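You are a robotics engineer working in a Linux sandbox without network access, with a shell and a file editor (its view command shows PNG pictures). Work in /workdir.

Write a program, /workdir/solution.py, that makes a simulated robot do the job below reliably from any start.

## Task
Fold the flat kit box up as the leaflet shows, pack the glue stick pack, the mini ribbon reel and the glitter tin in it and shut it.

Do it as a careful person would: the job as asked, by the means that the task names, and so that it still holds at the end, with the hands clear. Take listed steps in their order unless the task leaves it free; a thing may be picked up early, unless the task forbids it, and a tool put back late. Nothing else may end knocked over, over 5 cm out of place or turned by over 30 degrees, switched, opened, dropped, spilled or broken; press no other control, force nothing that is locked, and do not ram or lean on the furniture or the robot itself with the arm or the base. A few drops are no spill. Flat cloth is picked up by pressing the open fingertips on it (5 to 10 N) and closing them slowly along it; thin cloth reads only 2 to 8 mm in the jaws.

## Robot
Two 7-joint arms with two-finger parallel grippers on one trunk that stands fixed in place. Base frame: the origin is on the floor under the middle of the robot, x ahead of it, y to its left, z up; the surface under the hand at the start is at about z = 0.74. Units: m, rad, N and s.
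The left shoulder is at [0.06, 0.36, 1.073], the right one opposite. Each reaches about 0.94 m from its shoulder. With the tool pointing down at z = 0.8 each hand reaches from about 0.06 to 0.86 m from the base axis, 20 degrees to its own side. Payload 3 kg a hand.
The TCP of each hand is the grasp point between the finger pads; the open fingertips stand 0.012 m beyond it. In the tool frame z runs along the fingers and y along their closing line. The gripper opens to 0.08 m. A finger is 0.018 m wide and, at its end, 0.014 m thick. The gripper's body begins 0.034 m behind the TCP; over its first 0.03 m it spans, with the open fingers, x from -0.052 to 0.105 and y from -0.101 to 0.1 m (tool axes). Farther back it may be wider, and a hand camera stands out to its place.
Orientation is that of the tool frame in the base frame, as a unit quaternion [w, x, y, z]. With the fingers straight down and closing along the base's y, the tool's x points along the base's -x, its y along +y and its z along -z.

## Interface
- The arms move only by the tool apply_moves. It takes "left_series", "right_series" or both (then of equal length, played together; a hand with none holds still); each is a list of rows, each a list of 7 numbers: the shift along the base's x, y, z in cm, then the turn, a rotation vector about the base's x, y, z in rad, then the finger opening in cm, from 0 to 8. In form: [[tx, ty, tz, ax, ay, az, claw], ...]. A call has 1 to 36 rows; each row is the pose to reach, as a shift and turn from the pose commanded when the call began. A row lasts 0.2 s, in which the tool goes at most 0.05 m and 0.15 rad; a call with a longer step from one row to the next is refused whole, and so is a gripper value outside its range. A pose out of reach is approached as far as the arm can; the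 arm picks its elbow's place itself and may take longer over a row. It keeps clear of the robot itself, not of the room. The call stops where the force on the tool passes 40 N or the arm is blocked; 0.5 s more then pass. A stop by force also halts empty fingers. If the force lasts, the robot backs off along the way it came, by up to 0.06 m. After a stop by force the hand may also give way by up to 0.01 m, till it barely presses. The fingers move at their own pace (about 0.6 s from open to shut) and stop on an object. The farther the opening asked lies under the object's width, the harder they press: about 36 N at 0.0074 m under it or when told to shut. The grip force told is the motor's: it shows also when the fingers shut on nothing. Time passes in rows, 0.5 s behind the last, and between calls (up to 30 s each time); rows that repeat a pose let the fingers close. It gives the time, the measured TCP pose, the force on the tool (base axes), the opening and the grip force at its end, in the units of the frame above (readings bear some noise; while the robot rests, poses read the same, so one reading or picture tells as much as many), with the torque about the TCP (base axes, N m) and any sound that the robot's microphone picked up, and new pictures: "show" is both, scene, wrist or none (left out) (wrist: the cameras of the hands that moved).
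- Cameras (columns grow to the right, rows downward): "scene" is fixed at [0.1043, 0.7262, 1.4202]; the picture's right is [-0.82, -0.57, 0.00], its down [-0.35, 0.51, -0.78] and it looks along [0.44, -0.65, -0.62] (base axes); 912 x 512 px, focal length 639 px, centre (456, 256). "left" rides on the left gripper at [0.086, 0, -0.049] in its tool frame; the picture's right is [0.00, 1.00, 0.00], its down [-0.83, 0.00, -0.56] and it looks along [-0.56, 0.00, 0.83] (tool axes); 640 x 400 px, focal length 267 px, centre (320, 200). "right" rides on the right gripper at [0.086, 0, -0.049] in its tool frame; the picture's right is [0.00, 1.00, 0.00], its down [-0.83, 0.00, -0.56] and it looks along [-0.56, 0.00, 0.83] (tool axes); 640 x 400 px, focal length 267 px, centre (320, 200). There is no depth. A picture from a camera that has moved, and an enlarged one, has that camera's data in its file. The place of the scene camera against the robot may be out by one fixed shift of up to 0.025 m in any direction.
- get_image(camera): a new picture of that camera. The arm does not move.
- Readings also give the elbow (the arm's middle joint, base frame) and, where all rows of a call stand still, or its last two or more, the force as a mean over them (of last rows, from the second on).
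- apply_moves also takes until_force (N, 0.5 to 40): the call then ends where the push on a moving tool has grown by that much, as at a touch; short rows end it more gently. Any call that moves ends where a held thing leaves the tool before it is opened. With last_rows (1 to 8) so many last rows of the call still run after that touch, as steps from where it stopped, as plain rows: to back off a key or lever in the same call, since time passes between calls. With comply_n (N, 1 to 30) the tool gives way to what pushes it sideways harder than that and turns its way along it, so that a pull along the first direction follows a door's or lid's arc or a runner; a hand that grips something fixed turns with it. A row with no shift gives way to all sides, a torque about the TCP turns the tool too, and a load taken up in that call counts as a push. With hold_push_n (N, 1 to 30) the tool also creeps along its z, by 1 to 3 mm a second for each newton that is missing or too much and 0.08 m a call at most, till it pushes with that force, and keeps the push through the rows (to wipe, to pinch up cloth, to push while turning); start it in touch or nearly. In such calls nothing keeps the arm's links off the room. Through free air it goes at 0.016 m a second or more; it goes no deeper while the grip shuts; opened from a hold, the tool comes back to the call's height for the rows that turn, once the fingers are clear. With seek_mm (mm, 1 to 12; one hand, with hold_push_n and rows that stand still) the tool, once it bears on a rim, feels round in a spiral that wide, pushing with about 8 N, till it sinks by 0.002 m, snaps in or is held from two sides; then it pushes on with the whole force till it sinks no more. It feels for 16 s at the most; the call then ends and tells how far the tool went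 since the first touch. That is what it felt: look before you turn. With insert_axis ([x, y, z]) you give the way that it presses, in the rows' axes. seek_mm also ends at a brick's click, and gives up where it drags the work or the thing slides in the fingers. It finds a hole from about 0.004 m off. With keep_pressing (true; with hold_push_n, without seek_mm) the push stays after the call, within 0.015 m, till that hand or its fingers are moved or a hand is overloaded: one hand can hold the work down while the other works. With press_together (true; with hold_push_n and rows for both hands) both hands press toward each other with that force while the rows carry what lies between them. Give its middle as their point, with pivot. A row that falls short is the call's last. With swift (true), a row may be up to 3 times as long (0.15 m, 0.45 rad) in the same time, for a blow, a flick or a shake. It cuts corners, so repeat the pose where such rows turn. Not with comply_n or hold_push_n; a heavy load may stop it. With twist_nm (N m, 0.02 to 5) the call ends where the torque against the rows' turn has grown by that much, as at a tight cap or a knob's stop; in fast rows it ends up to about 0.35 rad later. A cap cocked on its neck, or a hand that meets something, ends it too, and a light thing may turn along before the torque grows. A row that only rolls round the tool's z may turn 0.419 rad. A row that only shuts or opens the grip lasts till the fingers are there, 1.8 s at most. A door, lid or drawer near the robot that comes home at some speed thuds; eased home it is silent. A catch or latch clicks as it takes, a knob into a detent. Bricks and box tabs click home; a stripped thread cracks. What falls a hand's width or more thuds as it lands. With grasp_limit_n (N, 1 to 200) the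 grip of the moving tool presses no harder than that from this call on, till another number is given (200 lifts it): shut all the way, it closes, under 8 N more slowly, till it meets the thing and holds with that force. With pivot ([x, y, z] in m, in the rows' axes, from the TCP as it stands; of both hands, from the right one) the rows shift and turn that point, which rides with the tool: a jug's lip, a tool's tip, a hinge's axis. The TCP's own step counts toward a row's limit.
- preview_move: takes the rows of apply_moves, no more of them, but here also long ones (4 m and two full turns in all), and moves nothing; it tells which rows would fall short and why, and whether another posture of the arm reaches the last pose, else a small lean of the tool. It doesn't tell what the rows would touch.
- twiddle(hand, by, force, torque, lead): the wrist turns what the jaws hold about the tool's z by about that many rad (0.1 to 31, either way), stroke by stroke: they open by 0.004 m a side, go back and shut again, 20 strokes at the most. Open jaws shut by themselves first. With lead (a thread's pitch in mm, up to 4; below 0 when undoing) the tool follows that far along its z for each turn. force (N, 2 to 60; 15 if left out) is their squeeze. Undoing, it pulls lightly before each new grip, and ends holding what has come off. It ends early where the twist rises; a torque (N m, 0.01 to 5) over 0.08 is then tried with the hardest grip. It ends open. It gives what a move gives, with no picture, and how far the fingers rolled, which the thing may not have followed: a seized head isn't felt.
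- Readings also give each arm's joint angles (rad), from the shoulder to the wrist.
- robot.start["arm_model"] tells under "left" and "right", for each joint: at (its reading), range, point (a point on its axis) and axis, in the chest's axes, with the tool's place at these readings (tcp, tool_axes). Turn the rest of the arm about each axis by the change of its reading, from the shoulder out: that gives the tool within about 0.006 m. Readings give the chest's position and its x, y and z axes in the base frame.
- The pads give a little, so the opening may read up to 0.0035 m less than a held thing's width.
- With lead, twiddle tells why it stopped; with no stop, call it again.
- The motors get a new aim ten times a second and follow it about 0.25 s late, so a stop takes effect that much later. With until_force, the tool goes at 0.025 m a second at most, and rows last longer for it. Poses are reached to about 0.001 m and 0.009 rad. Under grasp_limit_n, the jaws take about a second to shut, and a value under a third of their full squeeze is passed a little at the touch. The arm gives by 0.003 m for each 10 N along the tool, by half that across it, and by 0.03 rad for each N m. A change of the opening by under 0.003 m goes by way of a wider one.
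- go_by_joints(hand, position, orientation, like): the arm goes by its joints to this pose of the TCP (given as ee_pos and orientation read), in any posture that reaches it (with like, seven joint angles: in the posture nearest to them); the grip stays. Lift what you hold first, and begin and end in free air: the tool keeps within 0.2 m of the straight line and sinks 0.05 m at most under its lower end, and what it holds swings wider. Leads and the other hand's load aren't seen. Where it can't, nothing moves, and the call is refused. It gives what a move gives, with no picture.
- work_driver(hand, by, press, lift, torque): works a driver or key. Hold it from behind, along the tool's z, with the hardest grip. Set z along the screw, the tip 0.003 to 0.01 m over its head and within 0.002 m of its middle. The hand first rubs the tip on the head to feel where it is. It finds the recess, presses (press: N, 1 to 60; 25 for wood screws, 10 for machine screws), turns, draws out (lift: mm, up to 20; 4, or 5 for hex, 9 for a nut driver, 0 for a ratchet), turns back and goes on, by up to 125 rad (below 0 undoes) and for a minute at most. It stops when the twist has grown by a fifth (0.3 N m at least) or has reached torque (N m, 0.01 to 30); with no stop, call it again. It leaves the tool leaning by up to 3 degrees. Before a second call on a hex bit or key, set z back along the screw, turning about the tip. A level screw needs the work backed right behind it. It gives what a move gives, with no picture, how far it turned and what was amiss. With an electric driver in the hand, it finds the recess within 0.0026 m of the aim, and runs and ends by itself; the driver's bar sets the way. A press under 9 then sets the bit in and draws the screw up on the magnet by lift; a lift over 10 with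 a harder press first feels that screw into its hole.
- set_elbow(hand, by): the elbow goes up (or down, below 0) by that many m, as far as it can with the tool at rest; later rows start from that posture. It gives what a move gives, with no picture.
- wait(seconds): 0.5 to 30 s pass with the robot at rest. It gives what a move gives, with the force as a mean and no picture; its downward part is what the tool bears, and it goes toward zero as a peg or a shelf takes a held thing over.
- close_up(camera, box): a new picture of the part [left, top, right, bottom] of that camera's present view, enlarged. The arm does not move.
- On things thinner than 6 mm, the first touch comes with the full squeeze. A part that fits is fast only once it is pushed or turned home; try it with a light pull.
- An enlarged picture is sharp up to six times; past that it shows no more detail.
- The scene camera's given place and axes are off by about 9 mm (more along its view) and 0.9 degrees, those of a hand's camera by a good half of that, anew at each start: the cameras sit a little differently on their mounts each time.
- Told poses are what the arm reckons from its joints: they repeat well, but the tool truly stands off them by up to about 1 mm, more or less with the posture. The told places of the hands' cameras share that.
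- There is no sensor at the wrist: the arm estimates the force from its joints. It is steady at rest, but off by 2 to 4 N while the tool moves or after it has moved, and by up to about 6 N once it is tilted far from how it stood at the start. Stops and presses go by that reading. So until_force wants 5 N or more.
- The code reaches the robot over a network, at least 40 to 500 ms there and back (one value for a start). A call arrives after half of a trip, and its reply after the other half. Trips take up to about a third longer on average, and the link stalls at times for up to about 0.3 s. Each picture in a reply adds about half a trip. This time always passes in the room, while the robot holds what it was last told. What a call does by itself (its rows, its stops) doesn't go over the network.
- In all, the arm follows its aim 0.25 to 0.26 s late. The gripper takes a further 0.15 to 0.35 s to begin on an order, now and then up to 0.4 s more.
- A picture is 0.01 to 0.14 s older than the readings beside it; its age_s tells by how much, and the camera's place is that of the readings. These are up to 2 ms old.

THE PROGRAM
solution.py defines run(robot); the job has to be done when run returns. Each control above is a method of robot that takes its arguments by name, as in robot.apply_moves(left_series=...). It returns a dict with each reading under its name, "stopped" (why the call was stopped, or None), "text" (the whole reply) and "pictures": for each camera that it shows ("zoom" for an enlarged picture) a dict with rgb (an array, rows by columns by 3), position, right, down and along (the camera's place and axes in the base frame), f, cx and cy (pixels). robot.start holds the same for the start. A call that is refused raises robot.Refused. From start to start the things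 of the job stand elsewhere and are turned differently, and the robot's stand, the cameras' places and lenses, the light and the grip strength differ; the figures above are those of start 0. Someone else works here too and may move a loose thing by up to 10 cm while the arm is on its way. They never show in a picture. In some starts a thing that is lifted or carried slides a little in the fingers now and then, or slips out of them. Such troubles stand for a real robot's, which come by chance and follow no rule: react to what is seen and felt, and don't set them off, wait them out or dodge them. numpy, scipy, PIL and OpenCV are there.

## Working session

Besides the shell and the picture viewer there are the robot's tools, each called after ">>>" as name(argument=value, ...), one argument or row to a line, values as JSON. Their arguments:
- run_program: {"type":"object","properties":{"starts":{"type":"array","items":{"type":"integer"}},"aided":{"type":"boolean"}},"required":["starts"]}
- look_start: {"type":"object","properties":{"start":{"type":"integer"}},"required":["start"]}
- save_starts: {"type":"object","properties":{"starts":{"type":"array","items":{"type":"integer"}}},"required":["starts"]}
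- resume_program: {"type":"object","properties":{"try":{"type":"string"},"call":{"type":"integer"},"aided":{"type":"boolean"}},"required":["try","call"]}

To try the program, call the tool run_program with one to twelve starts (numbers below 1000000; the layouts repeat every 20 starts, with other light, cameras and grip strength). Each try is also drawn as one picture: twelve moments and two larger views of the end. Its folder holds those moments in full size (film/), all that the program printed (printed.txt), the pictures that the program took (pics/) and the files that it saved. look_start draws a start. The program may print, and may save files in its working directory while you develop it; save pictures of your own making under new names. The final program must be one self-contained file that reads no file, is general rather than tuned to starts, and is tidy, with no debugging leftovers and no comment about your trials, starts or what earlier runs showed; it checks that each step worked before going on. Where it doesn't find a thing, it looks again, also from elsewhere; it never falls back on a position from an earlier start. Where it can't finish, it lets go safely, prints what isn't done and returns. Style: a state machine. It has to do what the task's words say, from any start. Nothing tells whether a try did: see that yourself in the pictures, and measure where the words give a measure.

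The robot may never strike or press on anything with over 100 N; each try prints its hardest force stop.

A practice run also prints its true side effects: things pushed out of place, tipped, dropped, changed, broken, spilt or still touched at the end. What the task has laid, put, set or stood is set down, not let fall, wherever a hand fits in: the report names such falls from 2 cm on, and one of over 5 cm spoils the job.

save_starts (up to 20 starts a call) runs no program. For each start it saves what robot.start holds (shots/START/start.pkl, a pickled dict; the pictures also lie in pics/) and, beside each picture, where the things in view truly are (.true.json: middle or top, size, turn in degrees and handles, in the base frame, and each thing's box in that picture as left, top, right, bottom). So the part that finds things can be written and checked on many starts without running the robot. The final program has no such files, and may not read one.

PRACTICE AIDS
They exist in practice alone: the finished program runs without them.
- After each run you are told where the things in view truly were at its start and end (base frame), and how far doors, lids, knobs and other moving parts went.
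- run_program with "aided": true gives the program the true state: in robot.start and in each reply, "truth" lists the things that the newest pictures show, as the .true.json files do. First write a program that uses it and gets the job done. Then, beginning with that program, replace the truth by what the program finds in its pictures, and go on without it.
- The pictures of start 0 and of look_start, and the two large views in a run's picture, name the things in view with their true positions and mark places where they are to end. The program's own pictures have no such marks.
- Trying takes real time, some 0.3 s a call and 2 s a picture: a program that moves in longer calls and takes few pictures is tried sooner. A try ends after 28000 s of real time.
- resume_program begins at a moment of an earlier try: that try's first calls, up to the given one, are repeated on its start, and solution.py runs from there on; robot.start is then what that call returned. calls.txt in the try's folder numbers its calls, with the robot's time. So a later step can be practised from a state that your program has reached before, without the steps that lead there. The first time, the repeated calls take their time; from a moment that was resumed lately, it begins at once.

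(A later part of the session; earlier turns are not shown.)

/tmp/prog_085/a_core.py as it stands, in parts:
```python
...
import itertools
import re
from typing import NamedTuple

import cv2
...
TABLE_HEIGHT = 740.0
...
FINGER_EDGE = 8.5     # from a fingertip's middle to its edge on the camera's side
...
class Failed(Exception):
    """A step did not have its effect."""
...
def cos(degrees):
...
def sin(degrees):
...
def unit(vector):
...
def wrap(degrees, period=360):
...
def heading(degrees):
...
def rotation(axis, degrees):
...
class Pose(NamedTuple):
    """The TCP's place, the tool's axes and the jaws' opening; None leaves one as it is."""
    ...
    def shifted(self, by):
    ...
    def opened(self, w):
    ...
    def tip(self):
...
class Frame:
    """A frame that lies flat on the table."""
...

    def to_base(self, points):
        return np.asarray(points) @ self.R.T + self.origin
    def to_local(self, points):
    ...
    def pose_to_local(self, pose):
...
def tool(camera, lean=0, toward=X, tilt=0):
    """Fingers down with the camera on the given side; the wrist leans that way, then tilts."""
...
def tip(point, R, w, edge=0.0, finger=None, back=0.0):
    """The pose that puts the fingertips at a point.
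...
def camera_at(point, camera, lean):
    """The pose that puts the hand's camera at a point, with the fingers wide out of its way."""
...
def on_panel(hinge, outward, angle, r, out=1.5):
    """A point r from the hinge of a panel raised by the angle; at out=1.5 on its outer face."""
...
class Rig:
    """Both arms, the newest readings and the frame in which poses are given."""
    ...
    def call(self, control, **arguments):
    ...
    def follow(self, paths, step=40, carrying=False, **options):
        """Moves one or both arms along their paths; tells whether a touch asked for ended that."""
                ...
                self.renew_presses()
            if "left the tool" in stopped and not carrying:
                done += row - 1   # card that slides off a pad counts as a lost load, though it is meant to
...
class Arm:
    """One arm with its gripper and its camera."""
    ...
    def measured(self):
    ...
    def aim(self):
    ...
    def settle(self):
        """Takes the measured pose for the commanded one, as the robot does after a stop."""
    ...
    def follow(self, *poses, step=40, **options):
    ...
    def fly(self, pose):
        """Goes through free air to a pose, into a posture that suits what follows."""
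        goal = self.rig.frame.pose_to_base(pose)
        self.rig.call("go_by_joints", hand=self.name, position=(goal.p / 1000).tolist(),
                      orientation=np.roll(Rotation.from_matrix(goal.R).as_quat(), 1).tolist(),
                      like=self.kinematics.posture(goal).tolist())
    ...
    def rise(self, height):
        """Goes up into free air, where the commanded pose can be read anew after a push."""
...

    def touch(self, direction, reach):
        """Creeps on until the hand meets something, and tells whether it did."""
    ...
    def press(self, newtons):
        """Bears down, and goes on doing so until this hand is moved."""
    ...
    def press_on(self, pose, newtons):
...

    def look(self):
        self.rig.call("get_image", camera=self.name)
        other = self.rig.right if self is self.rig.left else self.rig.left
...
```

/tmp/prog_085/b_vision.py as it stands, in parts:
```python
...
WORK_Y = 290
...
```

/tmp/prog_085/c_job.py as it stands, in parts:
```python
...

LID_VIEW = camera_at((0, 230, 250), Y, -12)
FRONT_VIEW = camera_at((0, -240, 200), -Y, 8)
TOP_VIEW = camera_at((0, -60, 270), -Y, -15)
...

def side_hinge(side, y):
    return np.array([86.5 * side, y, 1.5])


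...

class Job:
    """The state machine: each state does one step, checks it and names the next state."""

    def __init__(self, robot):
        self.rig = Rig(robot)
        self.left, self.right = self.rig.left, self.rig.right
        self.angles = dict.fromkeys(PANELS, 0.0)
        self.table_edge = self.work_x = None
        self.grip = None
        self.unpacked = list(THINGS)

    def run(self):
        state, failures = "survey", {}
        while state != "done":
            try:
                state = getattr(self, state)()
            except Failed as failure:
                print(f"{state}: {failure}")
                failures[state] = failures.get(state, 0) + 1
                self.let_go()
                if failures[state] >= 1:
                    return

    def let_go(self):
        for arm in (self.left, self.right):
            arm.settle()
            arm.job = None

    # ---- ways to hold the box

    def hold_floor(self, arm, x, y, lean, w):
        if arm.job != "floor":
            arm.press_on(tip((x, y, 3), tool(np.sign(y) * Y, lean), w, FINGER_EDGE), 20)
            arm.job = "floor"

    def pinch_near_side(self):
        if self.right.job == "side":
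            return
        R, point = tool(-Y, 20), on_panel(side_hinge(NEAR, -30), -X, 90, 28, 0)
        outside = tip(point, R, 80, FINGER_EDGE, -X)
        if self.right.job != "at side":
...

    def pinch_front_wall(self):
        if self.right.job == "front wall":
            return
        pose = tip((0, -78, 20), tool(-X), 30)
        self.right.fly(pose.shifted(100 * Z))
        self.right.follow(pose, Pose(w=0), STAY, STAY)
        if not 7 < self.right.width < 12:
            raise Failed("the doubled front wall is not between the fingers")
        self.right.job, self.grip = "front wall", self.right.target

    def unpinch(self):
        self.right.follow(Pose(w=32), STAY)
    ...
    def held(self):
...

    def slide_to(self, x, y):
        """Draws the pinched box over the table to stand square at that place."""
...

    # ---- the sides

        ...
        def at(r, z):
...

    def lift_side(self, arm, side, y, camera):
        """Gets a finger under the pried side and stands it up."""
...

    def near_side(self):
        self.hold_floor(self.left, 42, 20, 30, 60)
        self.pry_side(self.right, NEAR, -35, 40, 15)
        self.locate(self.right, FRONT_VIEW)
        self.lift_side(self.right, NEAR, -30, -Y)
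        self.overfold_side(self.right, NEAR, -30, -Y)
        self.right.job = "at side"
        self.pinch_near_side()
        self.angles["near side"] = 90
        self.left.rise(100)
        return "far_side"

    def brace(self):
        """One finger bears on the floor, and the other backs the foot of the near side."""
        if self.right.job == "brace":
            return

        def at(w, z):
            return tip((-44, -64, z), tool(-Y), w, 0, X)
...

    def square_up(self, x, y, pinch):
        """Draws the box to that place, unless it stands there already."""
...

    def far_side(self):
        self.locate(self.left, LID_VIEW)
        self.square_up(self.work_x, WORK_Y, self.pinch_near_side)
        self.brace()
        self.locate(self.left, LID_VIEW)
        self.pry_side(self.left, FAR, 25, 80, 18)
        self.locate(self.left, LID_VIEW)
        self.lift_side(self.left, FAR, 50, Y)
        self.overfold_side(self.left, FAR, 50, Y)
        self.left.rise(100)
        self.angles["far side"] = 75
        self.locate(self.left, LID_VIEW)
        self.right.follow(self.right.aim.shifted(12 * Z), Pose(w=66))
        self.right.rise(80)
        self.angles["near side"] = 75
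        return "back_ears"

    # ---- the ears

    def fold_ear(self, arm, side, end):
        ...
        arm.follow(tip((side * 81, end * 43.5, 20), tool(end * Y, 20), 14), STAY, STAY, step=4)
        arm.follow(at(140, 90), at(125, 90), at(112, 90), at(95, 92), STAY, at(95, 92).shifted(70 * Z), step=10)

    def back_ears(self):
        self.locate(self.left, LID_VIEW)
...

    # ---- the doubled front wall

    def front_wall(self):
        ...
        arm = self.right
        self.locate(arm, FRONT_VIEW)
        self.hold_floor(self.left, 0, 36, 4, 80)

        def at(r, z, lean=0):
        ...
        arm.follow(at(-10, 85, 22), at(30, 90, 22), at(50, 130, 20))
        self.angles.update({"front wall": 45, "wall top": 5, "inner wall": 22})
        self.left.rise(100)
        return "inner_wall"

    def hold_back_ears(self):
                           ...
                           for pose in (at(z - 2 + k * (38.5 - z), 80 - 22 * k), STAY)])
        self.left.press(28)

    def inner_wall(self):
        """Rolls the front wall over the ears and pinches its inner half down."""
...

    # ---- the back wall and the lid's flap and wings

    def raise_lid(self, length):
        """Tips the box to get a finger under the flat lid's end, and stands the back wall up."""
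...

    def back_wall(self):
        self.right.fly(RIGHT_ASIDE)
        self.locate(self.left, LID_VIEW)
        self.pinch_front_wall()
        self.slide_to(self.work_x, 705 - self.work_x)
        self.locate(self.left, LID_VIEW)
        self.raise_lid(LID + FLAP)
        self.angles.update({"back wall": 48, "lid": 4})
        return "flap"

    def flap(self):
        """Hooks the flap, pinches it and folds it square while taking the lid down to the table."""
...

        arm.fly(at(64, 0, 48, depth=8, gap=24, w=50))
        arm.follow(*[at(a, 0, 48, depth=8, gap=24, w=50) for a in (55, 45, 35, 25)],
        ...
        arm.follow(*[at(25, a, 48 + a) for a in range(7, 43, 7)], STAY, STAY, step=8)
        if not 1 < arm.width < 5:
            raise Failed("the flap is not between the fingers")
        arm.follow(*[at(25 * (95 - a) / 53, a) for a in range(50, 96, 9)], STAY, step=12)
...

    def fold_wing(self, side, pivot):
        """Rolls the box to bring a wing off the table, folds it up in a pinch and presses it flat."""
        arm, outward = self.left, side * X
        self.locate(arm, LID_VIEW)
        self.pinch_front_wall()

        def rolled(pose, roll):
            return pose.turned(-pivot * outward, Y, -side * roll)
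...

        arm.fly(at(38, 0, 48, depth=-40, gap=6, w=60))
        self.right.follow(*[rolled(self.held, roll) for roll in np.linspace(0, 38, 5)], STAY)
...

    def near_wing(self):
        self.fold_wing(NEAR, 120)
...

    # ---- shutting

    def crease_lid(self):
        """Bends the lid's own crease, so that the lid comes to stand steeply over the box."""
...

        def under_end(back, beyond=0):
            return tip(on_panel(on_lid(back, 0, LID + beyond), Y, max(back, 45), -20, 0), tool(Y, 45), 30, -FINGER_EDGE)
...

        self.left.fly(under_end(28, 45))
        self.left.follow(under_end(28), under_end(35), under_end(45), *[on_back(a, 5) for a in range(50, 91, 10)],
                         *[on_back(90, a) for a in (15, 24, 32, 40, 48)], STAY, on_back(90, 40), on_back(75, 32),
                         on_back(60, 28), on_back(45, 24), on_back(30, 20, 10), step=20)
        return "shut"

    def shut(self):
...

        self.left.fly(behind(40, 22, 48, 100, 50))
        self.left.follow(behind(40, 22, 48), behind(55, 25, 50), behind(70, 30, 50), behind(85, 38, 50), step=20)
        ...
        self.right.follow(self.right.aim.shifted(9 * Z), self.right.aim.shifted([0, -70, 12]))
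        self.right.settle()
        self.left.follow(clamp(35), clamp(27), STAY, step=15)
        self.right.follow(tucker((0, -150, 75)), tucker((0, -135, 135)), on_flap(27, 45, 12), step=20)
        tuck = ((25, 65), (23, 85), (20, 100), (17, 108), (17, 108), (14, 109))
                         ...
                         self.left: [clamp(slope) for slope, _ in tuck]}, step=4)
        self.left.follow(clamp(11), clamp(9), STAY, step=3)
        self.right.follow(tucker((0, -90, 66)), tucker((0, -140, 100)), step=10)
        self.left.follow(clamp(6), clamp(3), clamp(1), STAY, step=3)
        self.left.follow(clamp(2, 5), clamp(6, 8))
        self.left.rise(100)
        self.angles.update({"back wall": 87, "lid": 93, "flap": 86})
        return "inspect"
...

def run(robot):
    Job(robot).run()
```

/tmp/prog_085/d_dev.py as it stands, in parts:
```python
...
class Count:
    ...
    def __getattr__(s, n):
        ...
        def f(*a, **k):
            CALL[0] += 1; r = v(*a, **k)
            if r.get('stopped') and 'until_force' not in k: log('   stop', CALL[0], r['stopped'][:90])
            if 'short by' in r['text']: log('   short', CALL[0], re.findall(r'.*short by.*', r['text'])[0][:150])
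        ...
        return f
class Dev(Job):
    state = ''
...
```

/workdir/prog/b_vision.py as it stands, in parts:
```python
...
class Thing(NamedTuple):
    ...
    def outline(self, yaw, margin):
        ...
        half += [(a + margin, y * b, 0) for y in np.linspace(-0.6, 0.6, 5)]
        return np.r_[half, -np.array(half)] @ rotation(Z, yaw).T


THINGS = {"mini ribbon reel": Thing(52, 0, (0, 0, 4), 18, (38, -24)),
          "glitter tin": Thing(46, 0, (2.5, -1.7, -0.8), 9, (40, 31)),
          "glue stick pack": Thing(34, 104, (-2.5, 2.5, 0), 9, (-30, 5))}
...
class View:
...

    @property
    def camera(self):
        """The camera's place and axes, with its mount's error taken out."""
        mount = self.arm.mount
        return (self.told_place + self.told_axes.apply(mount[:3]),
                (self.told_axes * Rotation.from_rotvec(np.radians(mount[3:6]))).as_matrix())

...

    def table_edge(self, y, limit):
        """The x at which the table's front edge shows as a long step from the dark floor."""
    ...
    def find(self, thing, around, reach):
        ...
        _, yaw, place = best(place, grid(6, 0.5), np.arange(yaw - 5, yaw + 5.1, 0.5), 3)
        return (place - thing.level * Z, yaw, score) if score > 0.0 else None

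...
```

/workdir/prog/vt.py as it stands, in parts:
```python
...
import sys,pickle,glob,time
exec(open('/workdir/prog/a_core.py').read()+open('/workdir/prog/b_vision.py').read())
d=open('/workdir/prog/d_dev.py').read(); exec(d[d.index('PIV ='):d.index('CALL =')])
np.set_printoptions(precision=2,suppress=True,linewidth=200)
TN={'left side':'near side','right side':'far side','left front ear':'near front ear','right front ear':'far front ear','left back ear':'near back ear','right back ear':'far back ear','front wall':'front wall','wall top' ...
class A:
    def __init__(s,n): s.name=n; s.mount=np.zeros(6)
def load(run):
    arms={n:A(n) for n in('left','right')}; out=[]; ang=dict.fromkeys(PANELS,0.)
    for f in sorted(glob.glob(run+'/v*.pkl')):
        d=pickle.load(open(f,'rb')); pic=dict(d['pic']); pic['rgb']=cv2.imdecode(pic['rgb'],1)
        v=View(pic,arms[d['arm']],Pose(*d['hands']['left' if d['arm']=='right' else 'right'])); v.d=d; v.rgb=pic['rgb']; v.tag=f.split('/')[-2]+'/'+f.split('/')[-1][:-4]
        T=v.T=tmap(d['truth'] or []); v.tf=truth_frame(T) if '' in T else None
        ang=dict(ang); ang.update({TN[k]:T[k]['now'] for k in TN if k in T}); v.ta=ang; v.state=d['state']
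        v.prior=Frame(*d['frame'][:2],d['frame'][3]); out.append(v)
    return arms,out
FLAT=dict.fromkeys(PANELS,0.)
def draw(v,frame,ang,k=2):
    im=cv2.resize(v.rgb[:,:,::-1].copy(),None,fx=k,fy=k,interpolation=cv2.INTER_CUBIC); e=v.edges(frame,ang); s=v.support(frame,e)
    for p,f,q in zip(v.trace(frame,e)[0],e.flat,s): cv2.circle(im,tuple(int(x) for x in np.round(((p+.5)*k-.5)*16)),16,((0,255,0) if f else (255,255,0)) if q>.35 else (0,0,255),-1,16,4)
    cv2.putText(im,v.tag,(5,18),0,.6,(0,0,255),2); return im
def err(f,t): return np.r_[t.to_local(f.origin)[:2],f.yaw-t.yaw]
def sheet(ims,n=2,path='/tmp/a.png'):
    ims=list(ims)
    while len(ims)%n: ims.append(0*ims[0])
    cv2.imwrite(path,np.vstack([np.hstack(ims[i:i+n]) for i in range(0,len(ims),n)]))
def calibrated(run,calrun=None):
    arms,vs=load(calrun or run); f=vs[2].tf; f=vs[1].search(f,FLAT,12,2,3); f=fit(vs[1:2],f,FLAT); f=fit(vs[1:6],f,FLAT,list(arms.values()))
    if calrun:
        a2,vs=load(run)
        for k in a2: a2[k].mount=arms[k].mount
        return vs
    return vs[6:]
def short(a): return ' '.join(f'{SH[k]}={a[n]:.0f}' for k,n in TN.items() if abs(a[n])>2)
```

```bash
cd /workdir; python3 - <<'E'
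p='/workdir/prog/b_vision.py'; s=open(p).read()
s=s.replace("return (place - thing.level * Z, yaw, score) if score > 0.0 else None","return (place - thing.level * Z, yaw) if score > 0.45 else None")
s=s.replace('''    def table_edge(''','''    def locate(self, frame, angles, ranges, shapes):
        """The box's frame and its panels' angles, or None if it does not show near the frame.

        The angles are taken from the shape that fits best; those in `ranges` are then measured.
        """
        found = []
        for reach, swing, step in ((15, 5, 3), (125, 25, 5)):
            placed = fit([self], self.search(frame, angles, reach, swing, step), angles)
            shape = max(({**angles, **shape} for shape in shapes), key=lambda shape: self.evidence(placed, shape))
            for name, (low, high) in ranges.items():
                shape[name] = self.angle(placed, shape, name, low, high)
            placed = fit([self], placed, shape)
            found.append((self.agreement(placed, shape), placed, shape))
            if found[0][0] > 0.58:
                break
        agreement, placed, shape = max(found, key=lambda entry: entry[0])
        return (placed, shape) if agreement > 0.42 else None

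    def table_edge(''')
open(p,'w').write(s)

p='/workdir/prog/a_core.py'; s=open(p).read()
s=s.replace('''        """Goes through free air to a pose, into a posture that suits what follows."""
        goal''','''        """Goes through free air to a pose, into a posture that suits what follows."""
        if self.job:
            self.release()
        goal''')
s=s.replace('''    def touch(self''','''    def release(self):
        """Lets go of whatever the fingers hold or bear on, and backs off into free air."""
        if self.job == "thing":
            self.touch(-Z, self.aim.tip[2])
        if self.bearing:
            self.follow(self.aim.shifted(12 * Z))
        self.follow(Pose(w=min(self.width + 22, 80)), STAY)
        self.follow(self.aim.shifted(-40 * self.aim.R[:, 2]), step=20)
        self.rise(max(20, 125 - self.aim.tip[2]))

    def touch(self''')
s=s.replace('''    def look(self):
        self.rig''','''    def look(self, pose=None):
        if pose:
            self.fly(pose)
        self.rig''')
s=s.replace('''    def to_base(self, points):''','''    def distance(self, other):
        """How far the box's corners lie apart in the two frames, roughly."""
        return np.linalg.norm(self.origin - other.origin) + 2 * abs(self.yaw - other.yaw)

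    def to_base(self, points):''')
s=s.replace('''            if "left the tool" in stopped and not carrying:''','''            if "left the tool" in stopped and carrying:
                raise Failed("the load slipped out of the fingers")
            if "left the tool" in stopped:''')
open(p,'w').write(s)

p='/workdir/prog/c_job.py'; s=open(p).read()
def between(a,b,new):
    global s
    i=s.index(a); j=s.index(b,i); s=s[:i]+new+s[j:]
s=s.replace('''LID_VIEW = camera_at((0, 230, 250), Y, -12)
''','''WORK_Y = 290   # where the box is folded, clear of the tray

LID_VIEW = camera_at((0, 230, 250), Y, -12)
LID_END_VIEW = camera_at((0, 285, 260), Y, -12)
LONG_VIEW = camera_at((0, -170, 290), -Y, 8)
''')
s=s.replace('''

def side_hinge''','''
SIDES_UP = {"near side": (56, 100), "far side": (56, 100)}
FRONT_FLAT = {"front wall": 0, "wall top": 0, "inner wall": 0}
FRONT_RAISED = {"front wall": 43, "wall top": 5, "inner wall": 20}
FRONT_SPRUNG = {"front wall": 52, "wall top": 40, "inner wall": 66}
FRONT_LOCKED = {"front wall": 90, "wall top": 88, "inner wall": 92, "near side": 89, "far side": 89}
LID_OPEN = {"back wall": 38, "lid": 22, "flap": 48}
LID_SHUT = {"back wall": 87, "lid": 93, "flap": 87}


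def side_hinge''',1)
between('class Job:','    # ---- ways to hold','''class Job:
    """The state machine. A state looks at the box, does what is still missing and names the next state."""

    RETRY_FROM = {"calibrate": "survey", "lock_tabs": "inner_wall", "flap": "back_wall", "shut": "inspect"}
    MOST_VISITS, MOST_FAILURES = 16, 5

    def __init__(self, robot):
        self.rig = Rig(robot)
        self.left, self.right = self.rig.left, self.rig.right
        self.angles = dict.fromkeys(PANELS, 0.0)
        self.overview = None   # the picture in which the blank was found
        self.work_x = None     # how far ahead the box is folded
        self.grip = None       # the right hand's pose, in the base frame, when it pinched the box
        self.unpacked = list(THINGS)

    def run(self):
        state, visits, failures = "survey", Counter(), Counter()
        while state != "done":
            visits[state] += 1
            if visits[state] > self.MOST_VISITS or failures[state] >= self.MOST_FAILURES:
                self.let_go()
                print(f"Not done: the box is not shut; gave up at the step '{state}'.",
                      f"Not packed: {', '.join(self.unpacked) or 'nothing'}.")
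                return
            try:
                state = getattr(self, state)()
            except Failed as failure:
                print(f"{state}: {failure}; trying again.")
                failures[state] += 1
                self.let_go()
                state = self.RETRY_FROM.get(state, state)
        print("The box is folded, packed and shut.")

    def let_go(self):
        """Sets the box level again and takes both hands off it."""
        for arm in (self.left, self.right):
            arm.settle()
        for arm, aside in ((self.left, LEFT_ASIDE), (self.right, RIGHT_ASIDE)):
            try:
                if arm.job == "front wall":
                    arm.follow(self.held, step=10)
                arm.release()
                if self.overview:
                    arm.fly(aside)
            except Failed as failure:
                print(f"letting go: {failure}")

    def locate(self, arm, pose, ranges=None, shapes=({},)):
        """Looks where the box lies and how its panels stand; looks again if it has moved or does not show."""
        for raised in (0, 0, 80, 160):
            view = arm.look(pose.shifted(raised * Z))
            found = view.locate(self.rig.frame, self.angles, ranges or {}, shapes)
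            if found:
                moved = found[0].distance(self.rig.frame)
                self.rig.frame, self.angles = found
                if moved < 20:
                    return view
                if self.left.job or self.right.job:
                    raise Failed("the box has moved under the hand")
        raise Failed("the box is not to be seen")

''')
between('    def pinch_front_wall','    @property','''    def pinch_front_wall(self):
        arm, pose = self.right, tip((0, -78, 20), tool(-X), 30)
        if arm.job == "front wall" and 7 < arm.width < 12 and np.linalg.norm(self.held.p - pose.p) < 5:
            return
        arm.fly(pose.shifted(100 * Z))
        arm.follow(pose, Pose(w=0), STAY, STAY)
        if not 7 < arm.width < 12:
            raise Failed("the doubled front wall is not between the fingers")
        arm.job, self.grip = "front wall", arm.target

''')
s=s.replace('''        if self.right.job == "side":
            return
        R, point''','''        if self.right.job == "side" and 1 < self.right.width < 5:
            return
        R, point''')
between('    def slide_to','    # ---- the sides','''    def square_up(self, y, pinch):
        """Draws the box to stand square at the place of work; tells whether it had to be moved."""
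        goal = self.rig.frame.placed(self.work_x, y, 0)
        if goal.distance(self.rig.frame) < 15:
            return False
        pinch()
        self.rig.frame, held = goal, self.held
        self.left.fly(LEFT_ASIDE)
        self.right.follow(held, STAY, step=15)
        self.grip = self.right.target
        return True

    # ---- getting ready

    def survey(self):
        self.rig.frame, self.overview = self.rig.frame.placed(0, 0, 0), None
        self.right.fly(camera_at((360, -300, 450), -X, -15))
        for x, y in ((360, 200), (420, 80), (420, 330)):
            view = self.left.look(camera_at((x, y, 470), -X, -18))
            frame = fit([view], view.search(Frame(x + 140, y - 50, 0), self.angles, 220, 50, 6), self.angles)
            if view.agreement(frame, self.angles) > 0.36:
                self.rig.frame, self.overview = frame, view
                return "calibrate"
        raise Failed("the flat box is not to be seen")

    def calibrate(self):
        """Finds how both hands' cameras sit on their mounts, from views of the blank from two sides each."""
        views = [self.overview]
        for arm, poses, aside in (
                (self.left, (camera_at((-60, 70, 340), -X, -22), camera_at((0, 170, 330), Y, -15)), LEFT_ASIDE),
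                (self.right, (camera_at((-150, -90, 280), -X, -5), camera_at((-20, -170, 280), -Y, -3)), RIGHT_ASIDE)):
            views += [arm.look(pose) for pose in poses]
            arm.fly(aside)
        frame = fit(views, self.rig.frame, self.angles, (self.left, self.right))
        if min(view.agreement(frame, self.angles) for view in views) < 0.4:
            raise Failed("the views of the flat box do not agree")
        self.rig.frame = frame
        self.work_x = max(445, self.overview.table_edge(frame.origin[1], frame.origin[0] - 60) + 110)
        return "near_side"

''')
between('    def near_side','    def brace','''    def near_side(self):
        self.locate(self.right, FRONT_VIEW, {"near side": (0, 100)})
        self.hold_floor(self.left, 42 if self.angles["far side"] < 30 else 20, 20, 30, 60)
        if self.angles["near side"] < 9:
            self.pry_side(self.right, NEAR, -35, 40, 15)
            return "near_side"
        self.stand_side(self.right, NEAR, -30, -Y)
        self.right.job = "at side"
        self.pinch_near_side()
        self.left.rise(100)
        self.angles.update({"near side": 88, "near front ear": -7, "near back ear": -7})
        return "far_side"

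''')
between('    def lift_side','    def near_side','''    def stand_side(self, arm, side, y, camera):
        """Gets a finger under the pried side, stands it up and bends it nearly flat over the floor."""
        R = tool(camera, 20, side * X, 2.7)

        def under(r, z):
            return tip((side * (86.5 + r), y, z), R, 80, FINGER_EDGE, side * X)

        def behind(angle, r):
            return tip(on_panel(side_hinge(side, y), side * X, angle, r), R, 80, FINGER_EDGE, side * X)

        arm.fly(under(53, 110))
        arm.follow(under(53, 4))
        arm.follow(under(41, 4), *[under(WALL * cos(a) + 1.5 * sin(a) - np.interp(a, (15, 30, 50, 70), (7, 6, 4, 2)),
                                         max(4, WALL * sin(a) - 5))
                                   for a in (15, 20, 30, 40, 50, 60, 70, 80, 88, 95)], step=8)
        arm.follow(*[behind(a, np.interp(a, (95, 120), (38, 33))) for a in (*range(100, 151, 10), 159)], STAY, step=4)
        arm.follow(*[behind(a, 33) for a in (135, 120, 105, 90, 75)], step=8)

''')
s=s.replace('''        if self.right.job == "brace":
            return

''','')
between('    def square_up(self, x, y','    # ---- the ears','''    def far_side(self):
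        self.locate(self.left, LID_VIEW, {"near side": (56, 100), "far side": (0, 100)})
        if self.angles["far side"] > 66:
            self.right.release()
            self.angles.update({"near side": 75, "far front ear": -5, "far back ear": -5})
            return "back_ears"
        if self.square_up(WORK_Y, self.pinch_near_side):
            return "far_side"
        if self.right.job != "brace":
            self.brace()
        elif self.angles["far side"] < 9:
            self.pry_side(self.left, FAR, 25, 80, 18)
        else:
            self.stand_side(self.left, FAR, 50, Y)
            self.left.rise(100)
            self.angles["far side"] = 74
        return "far_side"

''')
between('    def back_ears','    # ---- the doubled','''    def open_ears(self, arm, view, end):
        """Looks which of the ears at that end are not yet folded in."""
        names = {side: f"{SIDES[side]} {ENDS[end]} ear" for side in (FAR, NEAR)}
        self.locate(arm, view, {**SIDES_UP, **dict.fromkeys(names.values(), (-10, 112))})
        return [side for side, name in names.items() if self.angles[name] < 76]

    def back_ears(self):
        sides = self.open_ears(self.left, LID_VIEW, BACK)
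        if not sides:
            self.right.release()
            return "front_ears"
        if self.square_up(WORK_Y, self.pinch_near_side):
            return "back_ears"
        if self.right.job == "floor":
            self.fold_ear(self.left, sides[0], BACK)
        else:
            self.hold_floor(self.right, 0, -60, 4, 80)
        return "back_ears"

    def front_ears(self):
        sides = self.open_ears(self.right, FRONT_VIEW, FRONT)
        if not sides:
            return "front_wall"
        if self.left.job == "floor":
            self.fold_ear(self.right, sides[0], FRONT)
        else:
            self.hold_floor(self.left, 0, 36, 4, 80)
        return "front_ears"

''')
s=s.replace('''at(95, 92).shifted(70 * Z), step=10)
''','''at(95, 92).shifted(70 * Z), step=10)
        self.angles[f"{SIDES[side]} {ENDS[end]} ear"] = 90
''')
s=s.replace('''        self.locate(arm, FRONT_VIEW)
        self.hold_floor(self.left, 0, 36, 4, 80)
''','''        self.locate(arm, FRONT_VIEW, {"front wall": (0, 70)}, (FRONT_FLAT, FRONT_RAISED))
        if self.angles["front wall"] > 28:
            self.left.release()
            return "inner_wall"
        self.hold_floor(self.left, 0, 36, 4, 80)
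''')
s=s.replace('''        self.angles.update({"front wall": 45, "wall top": 5, "inner wall": 22})
        self.left.rise(100)
        return "inner_wall"
''','''        self.angles.update(FRONT_RAISED)
        return "front_wall"
''')
s=s.replace('''        self.left.press(28)
''','''        self.left.press(28)
        self.left.job = "ears"
''')
s=s.replace('''        self.locate(self.left, LID_VIEW)
        self.hold_back_ears()

        def finger''','''        self.locate(self.left, LID_VIEW, SIDES_UP, (FRONT_RAISED, FRONT_SPRUNG, FRONT_LOCKED))
        if self.angles["front wall"] == FRONT_LOCKED["front wall"]:
            return "seat_tabs"
        self.hold_back_ears()

        def finger''')
between('''        else:
            self.locate(self.left, LID_VIEW)
            self.hold_back_ears()''','    # ---- the back wall','''        else:
            self.locate(self.left, LID_VIEW, shapes=(FRONT_LOCKED,))
            self.hold_back_ears()
            arm.release()
            raise Failed("the tabs did not click into their slots")
        arm.follow(Pose(w=36), STAY)
        arm.rise(65)
        self.angles.update(FRONT_LOCKED)
        return "seat_tabs"

    def seat_tabs(self):
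        """Presses on the wall's top, which drives the tabs right home."""
        arm, on_top = self.right, tip((0, -76, 51), tool(-X), 0)
        self.locate(self.left, LID_VIEW)
        if arm.aim.tip[2] > 100:
            arm.fly(on_top.shifted(60 * Z))
        arm.follow(on_top.shifted(25 * Z), STAY, STAY, on_top.shifted(6 * Z))
        arm.touch(-Z, 15)
        arm.press(29)
        height = arm.aim.tip[2]
        log('  top', arm.aim.tip, arm.force)
        arm.rise(70)
        return "back_wall" if 44 < height < 52 else "inner_wall"

''')
between('    def back_wall','    def flap','''    def back_wall(self):
        self.locate(self.right, LONG_VIEW, {"back wall": (0, 60), "flap": (0, 60)})
        self.pinch_front_wall()
        self.square_up(self.lid_y, self.pinch_front_wall)
        if self.angles["back wall"] < 25:
            self.locate(self.left, LID_VIEW)
            self.raise_lid(LID + FLAP)
        return "flap"

''')
s=s.replace('''    def raise_lid(self''','''    @property
    def lid_y(self):
        """Where the box stands while the left hand works on the lid, which then is well within its reach."""
        return 705 - self.work_x

    def raise_lid(self''')
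between('        arm.fly(at(64, 0, 48','    def fold_wing','''        bent = min(self.angles["flap"], 35) if self.angles["flap"] > 15 else 0
        wide = [at(back, bent, 48 + bent, depth=8, gap=24, w=50) for back in (64, 55, 45, 35, 25)]
        arm.fly(wide[0])
        arm.follow(*wide[1:], at(25, bent, 48 + bent, gap=6, w=35), at(25, bent, 48 + bent), STAY, step=20)
        arm.follow(*[at(25, a, 48 + a) for a in np.linspace(bent, 42, 7)[1:]], STAY, STAY, step=8)
        if not 1 < arm.width < 5:
            raise Failed("the flap is not between the fingers")
        arm.follow(*[at(25 * (95 - a) / 53, a) for a in range(50, 96, 9)], STAY, step=12)
        if not 1 < arm.width < 5:
            raise Failed("the flap slipped out of the fingers")
        arm.follow(at(0, 80), at(1, 70), at(1, 70, gap=15, w=45), STAY, step=10)
        arm.rise(90)
        self.angles.update({"back wall": 4, "lid": 0, "flap": 47})
        return "wings"

''')
s=s.replace('''        self.locate(arm, LID_VIEW)
        self.pinch_front_wall()

        def rolled''','''        bent = min(self.angles[f"{SIDES[side]} wing"], 35) if self.angles[f"{SIDES[side]} wing"] > 15 else 0

        def rolled''')
between('        arm.fly(at(38, 0, 48, depth=-40','        if not 1 < arm.width < 5:\n            raise Failed("the wing','''        arm.fly(at(38, bent, 48 + bent, depth=-40, gap=6, w=60))
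        self.right.follow(*[rolled(self.held, roll) for roll in np.linspace(0, 38, 5)], STAY)
        arm.follow(at(38, bent, 48 + bent, gap=6, w=60), at(38, bent, 48 + bent, gap=2, w=35), at(38, bent, 48 + bent),
                   STAY, step=20)
        arm.follow(*[at(38, a, 48 + a) for a in np.linspace(bent, 42, 7)[1:]], STAY, STAY, step=8)
''')
between('    def near_wing','    # ---- shutting','''    def wings(self):
        self.locate(self.left, LID_END_VIEW, {"back wall": (0, 16), "near wing": (0, 116), "far wing": (0, 116)})
        self.pinch_front_wall()
        if self.square_up(self.lid_y, self.pinch_front_wall):
            return "wings"
        for side, pivot in ((NEAR, 120), (FAR, 88)):
            if self.angles[f"{SIDES[side]} wing"] < 78:
                self.fold_wing(side, pivot)
                self.angles[f"{SIDES[side]} wing"] = 90
                return "wings"
        return "open_lid"

    def open_lid(self):
        self.pinch_front_wall()
        self.raise_lid(LID)
        self.angles.update({"back wall": 36, "lid": 4})
        self.left.fly(LEFT_ASIDE)
        return "pack"

    # ---- packing

    def pack(self):
        view = self.locate(self.right, TOP_VIEW, {"back wall": (0, 60)})
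        if self.angles["back wall"] < 24:
            return "open_lid"
        frame = self.rig.frame
        inside = {name: view.find(thing, frame.origin + CARD * Z, 64) for name, thing in THINGS.items()}
        self.unpacked = [name for name, seen in inside.items() if not seen]
        astray = [name for name, seen in inside.items()
                  if seen and not THINGS[name].lies_well(frame.to_local(seen[0]), seen[1] - frame.yaw)]
        if not astray and not self.unpacked:
            return "crease_lid"
        name = (astray or self.unpacked)[0]
        self.pick_up(name, inside[name][0] if astray else self.seek(name))
        self.set_down(THINGS[name])
        return "pack"

    def seek(self, name):
        """Looks over the right half of the table for a thing."""
        for x, y in ((470, -220), (470, -20), (560, -340), (340, -340), (580, -120), (330, -100)):
            view = self.right.look(self.rig.frame.pose_to_local(camera_at((x, y, TABLE_HEIGHT + 340), -X, -22)))
            seen = view.find(THINGS[name], np.array([x + 30, y, TABLE_HEIGHT + CARD]), 280)
            if seen:
                return seen[0]
        raise Failed(f"the {name} is not to be seen")

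    def pick_up(self, name, place):
        """Looks at the thing from straight above and once more from just over it, and grips it."""
        arm, thing, frame = self.right, THINGS[name], self.rig.frame
        view = arm.look(camera_at(frame.to_local(place) + [-15, 0, 230], -X, -22))
        seen = view.find(thing, place, 130)
        if not seen:
            raise Failed(f"the {name} has gone from its place")
        place, yaw = seen
        choices = [wrap(yaw - 225, 180) + 225] if thing.length else range(150, 316, 15)
        camera = min(choices, key=lambda angle: view.clutter(place, thing.width, heading(angle + 90))
                     + abs(angle - 210) / 1500)
        R = tool(heading(camera - frame.yaw))
        seen = arm.look(tip(frame.to_local(place) + 85 * Z, R, 80)).find(thing, place, 20)
        if not seen or np.linalg.norm(seen[0] - place) > 9:
            raise Failed(f"the {name} has been moved")
        grasp = tip(frame.to_local(place) + 5 * Z, R, thing.width + 18)
        arm.follow(grasp.shifted(24 * Z), STAY)
        if arm.follow(grasp, step=5, until_force=8):
            arm.follow(arm.aim.shifted(Z))
        if arm.aim.tip[2] > 17:
            raise Failed(f"the fingers did not get down beside the {name}")
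        arm.follow(Pose(w=thing.width - 9), STAY, STAY, STAY)
        if abs(arm.width - thing.width) > 5:
            raise Failed(f"the {name} is not between the fingers")
        arm.job = "thing"

    def set_down(self, thing):
        """Carries the thing low over the table and the front wall, and stands it on the box's floor."""
        arm, (x, y) = self.right, thing.spot
        R, w, over = tool(-Y if thing.length else unit(-X - Y)), arm.aim.w, arm.aim.tip[2] - 8
        way = [arm.aim.shifted(26 * Z)]
        if np.abs(arm.aim.tip[:2]).max() > 85:
            way += [tip((x, -175, over + 34), R, w), tip((x, -150, over + 61), R, w), tip((x, y, over + 61), R, w)]
        arm.follow(*way, tip((x, y, over + 34), R, w), step=20, carrying=True)
        arm.follow(tip((x, y, over + 3), R, w), step=4, until_force=6, carrying=True)
        arm.follow(arm.aim.shifted(Z).opened(thing.width + 7), STAY, STAY, STAY)
        arm.rise(100)

''')
between('    def crease_lid','        def under_end','''    def hold_wall_top(self):
        self.right.press_on(tip((0, -78, 48), tool(-Y, 49), 70, FINGER_EDGE), 12)
        self.right.job = "wall top"

    def crease_lid(self):
        """Bends the lid's own crease, so that the lid comes to stand steeply over the box."""
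        self.locate(self.right, TOP_VIEW, {"back wall": (0, 60)})
        self.hold_wall_top()

''')
s=s.replace('''        self.left.fly(under_end(28, 45))
        self.left.follow(under_end(28), under_end(35), under_end(45),''','''        low = min(28, self.angles["back wall"] - 4)
        self.left.fly(under_end(low, 45))
        self.left.follow(under_end(low), under_end(35), under_end(45),''')
s=s.replace('''on_back(30, 20, 10), step=20)
''','''on_back(30, 20, 10), step=20)
        self.angles.update(LID_OPEN)
''')
s=s.replace('''        self.left.fly(behind(40, 22, 48, 100, 50))''','''        if not self.right.job:
            self.hold_wall_top()
        self.left.fly(behind(40, 22, 48, 100, 50))''')
s=s.replace('''        self.right.settle()
        self.left.follow(clamp(35)''','''        self.right.settle()
        self.right.job = None
        self.left.follow(clamp(35)''')
s=s.replace('''        self.left.follow(clamp(11), clamp(9), STAY, step=3)
''','''        log('  tuck', self.left.force, self.right.force)
        self.left.follow(clamp(11), clamp(9), STAY, step=3)
        log('  tuck', self.left.force, self.right.force)
''').replace('''clamp(1), STAY, step=3)
''','''clamp(1), STAY, step=3)
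        log('  tuck', self.left.force)
''')
between('        self.angles.update({"back wall": 87','def run(robot)','''        self.angles.update(LID_SHUT)
        return "inspect"

    def inspect(self):
        self.left.fly(LEFT_ASIDE)
        self.locate(self.right, TOP_VIEW, {"lid": (10, 96)}, (LID_OPEN, LID_SHUT))
        slope = 180 - self.angles["back wall"] - self.angles["lid"]
        if slope > 20:
            return "shut"
        if slope > 4:
            self.right.fly(tip((0, -50, 125), tool(-Y), 60))
            self.right.follow(tip((0, -50, 48), tool(-Y), 60), step=4, until_force=10)
            self.right.rise(80)
            return "inspect"
        self.right.fly(RIGHT_ASIDE)
        return "done"


''')
open(p,'w').write(s)

p='/workdir/prog/b_vision.py'; s=open(p).read()
s=s.replace('''        return np.r_[half, -np.array(half)] @ rotation(Z, yaw).T
''','''        return np.r_[half, -np.array(half)] @ rotation(Z, yaw).T

    def lies_well(self, place, yaw):
        return np.linalg.norm(place[:2] - self.spot) < 10 and (not self.length or abs(wrap(yaw - 90, 180)) < 15)
''')
open(p,'w').write(s)
p='/workdir/prog/a_core.py'; s=open(p).read()
s=s.replace("import re\n","import re\nfrom collections import Counter\n")
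open(p,'w').write(s)

p='/workdir/prog/d_dev.py'; s=open(p).read()
s=s[:s.index('class Dev(Job)')]+'''TN={'left side':'near side','right side':'far side','left front ear':'near front ear','right front ear':'far front ear','left back ear':'near back ear','right back ear':'far back ear','front wall':'front wall','wall top':'wall top','inner wall':'inner wall','back wall':'back wall','lid':'lid','left lid wing':'near wing','right lid wing':'far wing','lid flap':'flap'}
J = [None]
_look = Arm.look
def spy(arm, pose=None):
    v = _look(arm, pose); v.T = J[0].note(arm); return v
Arm.look = spy
_find = View.find
def spyfind(v, thing, around, reach):
    r = _find(v, thing, around, reach); n = [k for k in THINGS if THINGS[k] is thing][0]
    t = np.array(v.T[n]['centre']) * 1000 if n in v.T else None
    if r and t is not None and np.linalg.norm((r[0] - t)[:2]) > 4: log('  find', CALL[0], n[:4], 'err', (r[0] - t)[:2])
    if not r and t is not None and np.abs(t - around)[:2].max() < reach: log('  find', CALL[0], n[:4], 'MISSED')
    return r
View.find = spyfind
_loc = View.locate
def spyloc(v, frame, angles, ranges, shapes):
    r = _loc(v, frame, angles, ranges, shapes); T = v.T
    if not r: log('  loc', CALL[0], 'NONE'); return r
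    f, a = r; o = ''; g = v.agreement(f, a)
    if f.distance(frame) > 6: o += ' moved %s %.1f' % (frame.to_local(f.origin)[:2].round(), f.yaw - frame.yaw)
    if g < .6: o += ' agree %.2f' % g
    if '' in T:
        t = truth_frame(T)
        if f.distance(t) > 2.8: o += ' ERR %s %.1f' % (t.to_local(f.origin)[:2], f.yaw - t.yaw)
        o += ''.join(f" {SH[k]}={T[k]['now']:.0f}/{a[n]:.0f}" for k, n in TN.items() if k in T and (abs(T[k]['now'] - a[n]) > (6 if n in ranges else 11) or abs(a[n] - angles[n]) > 6))
    else: o += ''.join(f" {SH[k]}=/{a[n]:.0f}" for k, n in TN.items() if abs(a[n] - angles[n]) > 6)
    if o: log('  loc', CALL[0], o)
    return r
View.locate = spyloc
class Dev(Job):
    state = ''
    def note(s, arm):
        rep = s.rig.reply; T = tmap(rep.get('truth') or [])
        pic = dict(rep['pictures'][arm.name]); pic['rgb'] = cv2.imencode('.png', pic['rgb'])[1]
        f = s.rig.frame
        pickle.dump(dict(pic=pic, truth=rep.get('truth'), state=s.state, arm=arm.name, angles=dict(s.angles), frame=(*f.origin, f.yaw), mount=arm.mount,
                         hands={a.name: tuple(a.measured) for a in (s.left, s.right)}), open('v%03d.pkl' % CALL[0], 'wb'))
        return T
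    def angles_line(s, T):
        return ' '.join(f"{v}={T[k]['now']:.0f}" for k, v in SH.items() if k in T and abs(T[k]['now']) > .6)
    def truth(s):
        T = {}
        for cam in ('left', 'right', 'scene'):
            s.rig.call('get_image', camera=cam); T.update(tmap(s.rig.reply.get('truth') or []))
        return T
    def peek(s, tag):
        T = s.truth()
        d = s.rig.frame.to_local(np.array(T['']['centre']) * 1000) if '' in T else None
        log('  ' + tag, d, s.angles_line(T), 'w%.1f/%.1f' % (s.left.width, s.right.width))
    def run(s):
        state, visits, failures, before = FIRST, Counter(), Counter(), None
        while state not in ('done', LAST):
            visits[state] += 1
            if visits[state] > s.MOST_VISITS or failures[state] >= 3 or sum(failures.values()) > 7: log('GAVE UP', state); break
            pickle.dump((state, s.rig.frame.origin, s.rig.frame.yaw, s.angles, None, s.work_x, s.grip and tuple(s.grip), s.unpacked,
                         [(a.job, tuple(a.target), a.mount, a.bearing, a.sunk) for a in (s.left, s.right)]), open('s_%s_%d.pkl' % (state, CALL[0]), 'wb'))
            log(state if state != before else ' +', CALL[0], 't=%.1f' % s.rig.reply['time']); s.state = before = state
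            try: state = getattr(s, state)()
            except Failed as e:
                log('FAILED', CALL[0], e); s.peek('at'); failures[state] += 1; s.let_go(); state = s.RETRY_FROM.get(state, state); before = None
            except Exception: log('CRASH', traceback.format_exc()); break
        s.peek('END ' + state)
def run(robot):
    global FIRST
    j = J[0] = Dev(Count(robot))
    if RESUME:
        CALL[0], data = RESUME[min(RESUME, key=lambda t: abs(t - robot.start['time']))]
        FIRST, o, yaw, j.angles, _, j.work_x, grip, j.unpacked, arms = pickle.loads(data)
        j.rig.frame = Frame(o[0], o[1], yaw, o[2]); j.grip = grip and Pose(*grip); j.overview = True
        for a, (job, t, *m) in zip((j.left, j.right), arms): a.job, a.target, (a.mount, a.bearing, a.sunk) = job, Pose(*t), m
    j.run()
'''
s=s.replace("if r.get('stopped') and 'until_force' not in k: log('   stop', CALL[0], r['stopped'][:90])","if r.get('stopped') and ('until_force' not in k or 'left the' in r['stopped']): log('   stop', CALL[0], r['stopped'].split(';')[0].replace('stopped in ','').replace('the held thing left the tool','slip').replace(' hand','')[:70])")
open(p,'w').write(s)
p='/workdir/prog/mk'; s=open(p).read()
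s=s.replace("re.match(r'\\S+ %d t=","re.match(r' ?\\S+ %d t=")
open(p,'w').write(s)
E
cat > dev/L <<'E'
#!/bin/bash
# dev/L [n runs] [width]
cd /workdir; for d in $(dev/last ${1:-1}); do echo "=== $d"; cut -c1-${2:-200} ${d}log.txt | sed -E 's/ (lf|rf|lb|rb)=(89|9[0-3]) / /g; s/\[ +/[/g; s/ t=[0-9.]+//; s/ +/ /g; s/ heard://' | awk '/^FAIL|^GAVE|^CRASH/{printf "\n!%s",$0;next}/^ /{printf "%s;",$0;next}{printf " #%s:",$0}END{print ""}'; done
E
prog/mk -; python3 -m pyflakes solution.py 2>&1 | head
```

```text
python3.13: No module named pyflakes
```

```bash
cd /workdir; ls runs | tail -3; sed -n '/^class Job/,/^    def pry_side/p' prog/c_job.py; cat prog/dry.py | sed -n '/^class Dry/,$p'
```

```text
084_start8
084_start9
085_start1
class Job:
    """The state machine. A state looks at the box, does what is still missing and names the next state."""

    RETRY_FROM = {"calibrate": "survey", "lock_tabs": "inner_wall", "flap": "back_wall", "shut": "inspect"}
    MOST_VISITS, MOST_FAILURES = 16, 5

    def __init__(self, robot):
        self.rig = Rig(robot)
        self.left, self.right = self.rig.left, self.rig.right
        self.angles = dict.fromkeys(PANELS, 0.0)
        self.overview = None   # the picture in which the blank was found
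        self.work_x = None     # how far ahead the box is folded
        self.grip = None       # the right hand's pose, in the base frame, when it pinched the box
        self.unpacked = list(THINGS)

    def run(self):
        state, visits, failures = "survey", Counter(), Counter()
        while state != "done":
            visits[state] += 1
            if visits[state] > self.MOST_VISITS or failures[state] >= self.MOST_FAILURES:
                self.let_go()
                print(f"Not done: the box is not shut; gave up at the step '{state}'.",
                      f"Not packed: {', '.join(self.unpacked) or 'nothing'}.")
                return
            try:
                state = getattr(self, state)()
            except Failed as failure:
                print(f"{state}: {failure}; trying again.")
                failures[state] += 1
                self.let_go()
                state = self.RETRY_FROM.get(state, state)
        print("The box is folded, packed and shut.")

    def let_go(self):
        """Sets the box level again and takes both hands off it."""
        for arm in (self.left, self.right):
            arm.settle()
        for arm, aside in ((self.left, LEFT_ASIDE), (self.right, RIGHT_ASIDE)):
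            try:
                if arm.job == "front wall":
                    arm.follow(self.held, step=10)
                arm.release()
                if self.overview:
                    arm.fly(aside)
            except Failed as failure:
                print(f"letting go: {failure}")

    def locate(self, arm, pose, ranges=None, shapes=({},)):
        """Looks where the box lies and how its panels stand; looks again if it has moved or does not show."""
        for raised in (0, 0, 80, 160):
            view = arm.look(pose.shifted(raised * Z))
            found = view.locate(self.rig.frame, self.angles, ranges or {}, shapes)
            if found:
                moved = found[0].distance(self.rig.frame)
                self.rig.frame, self.angles = found
                if moved < 20:
                    return view
                if self.left.job or self.right.job:
                    raise Failed("the box has moved under the hand")
        raise Failed("the box is not to be seen")

    # ---- ways to hold the box

    def hold_floor(self, arm, x, y, lean, w):
        if arm.job != "floor":
            arm.press_on(tip((x, y, 3), tool(np.sign(y) * Y, lean), w, FINGER_EDGE), 20)
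            arm.job = "floor"

    def pinch_near_side(self):
        if self.right.job == "side" and 1 < self.right.width < 5:
            return
        R, point = tool(-Y, 20), on_panel(side_hinge(NEAR, -30), -X, 90, 28, 0)
        outside = tip(point, R, 80, FINGER_EDGE, -X)
        if self.right.job != "at side":
            self.right.fly(outside.shifted([-22, 0, 90]))
            self.right.follow(outside.shifted(-22 * X))
        self.right.follow(outside, tip(point, R, 20, FINGER_EDGE, -X), tip(point, R, 0, FINGER_EDGE),
                          STAY, STAY, step=10)
        if not 1 < self.right.width < 5:
            raise Failed("the near side is not between the fingers")
        self.right.job, self.grip = "side", self.right.target

    def pinch_front_wall(self):
        arm, pose = self.right, tip((0, -78, 20), tool(-X), 30)
        if arm.job == "front wall" and 7 < arm.width < 12 and np.linalg.norm(self.held.p - pose.p) < 5:
            return
        arm.fly(pose.shifted(100 * Z))
        arm.follow(pose, Pose(w=0), STAY, STAY)
        if not 7 < arm.width < 12:
            raise Failed("the doubled front wall is not between the fingers")
        arm.job, self.grip = "front wall", arm.target

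    @property
    def held(self):
        """The pose in which the right hand has pinched the box."""
        return self.rig.frame.pose_to_local(self.grip)

    def square_up(self, y, pinch):
        """Draws the box to stand square at the place of work; tells whether it had to be moved."""
        goal = self.rig.frame.placed(self.work_x, y, 0)
        if goal.distance(self.rig.frame) < 15:
            return False
        pinch()
        self.rig.frame, held = goal, self.held
        self.left.fly(LEFT_ASIDE)
        self.right.follow(held, STAY, step=15)
        self.grip = self.right.target
        return True

    # ---- getting ready

    def survey(self):
        self.rig.frame, self.overview = self.rig.frame.placed(0, 0, 0), None
        self.right.fly(camera_at((360, -300, 450), -X, -15))
        for x, y in ((360, 200), (420, 80), (420, 330)):
            view = self.left.look(camera_at((x, y, 470), -X, -18))
            frame = fit([view], view.search(Frame(x + 140, y - 50, 0), self.angles, 220, 50, 6), self.angles)
            if view.agreement(frame, self.angles) > 0.36:
                self.rig.frame, self.overview = frame, view
                return "calibrate"
        raise Failed("the flat box is not to be seen")

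    def calibrate(self):
        """Finds how both hands' cameras sit on their mounts, from views of the blank from two sides each."""
        views = [self.overview]
        for arm, poses, aside in (
                (self.left, (camera_at((-60, 70, 340), -X, -22), camera_at((0, 170, 330), Y, -15)), LEFT_ASIDE),
                (self.right, (camera_at((-150, -90, 280), -X, -5), camera_at((-20, -170, 280), -Y, -3)), RIGHT_ASIDE)):
            views += [arm.look(pose) for pose in poses]
            arm.fly(aside)
        frame = fit(views, self.rig.frame, self.angles, (self.left, self.right))
        if min(view.agreement(frame, self.angles) for view in views) < 0.4:
            raise Failed("the views of the flat box do not agree")
        self.rig.frame = frame
        self.work_x = max(445, self.overview.table_edge(frame.origin[1], frame.origin[0] - 60) + 110)
        return "near_side"

    # ---- the sides

    def pry_side(self, arm, side, y, w, newtons):
class Dry(Job):
    def locate(s,arm,view): arm.fly(view)
    def find_blank(s): s.rig.frame=Frame(*POSE); s.table_edge=EDGE
    def fit_cameras(s,v): pass
    def find_thing(s,n): return s.rig.frame.to_local([550,-200,740])[:2],-X

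exec(open('/workdir/prog/edges.txt').read())
YAW=[-14,-1,16,24,2,6,-22,1,-34,3,16,24,-27,-36,0,-3,-19,15,21,-9]
if __name__=='__main__':
  for i in (map(int,sys.argv[2:]) if sys.argv[2:] else range(20)):
    xy=list(EDGES)[i]; EDGE=EDGES[xy]; POSE=(*xy,YAW[i])
    f=Fake(); j=Dry(f); st='survey'
    while st not in('done',sys.argv[1]): f.state=st; st=getattr(j,st)()
    print(i,POSE,' '.join(f'{k[0]}/{k[1]}:e{v[0]:.0f},m{v[1]:.2f}@{v[2]},el{v[3]:.2f}' for k,v in f.rep.items() if v[0]>1 or v[1]<.14 or v[3]<.75))
```

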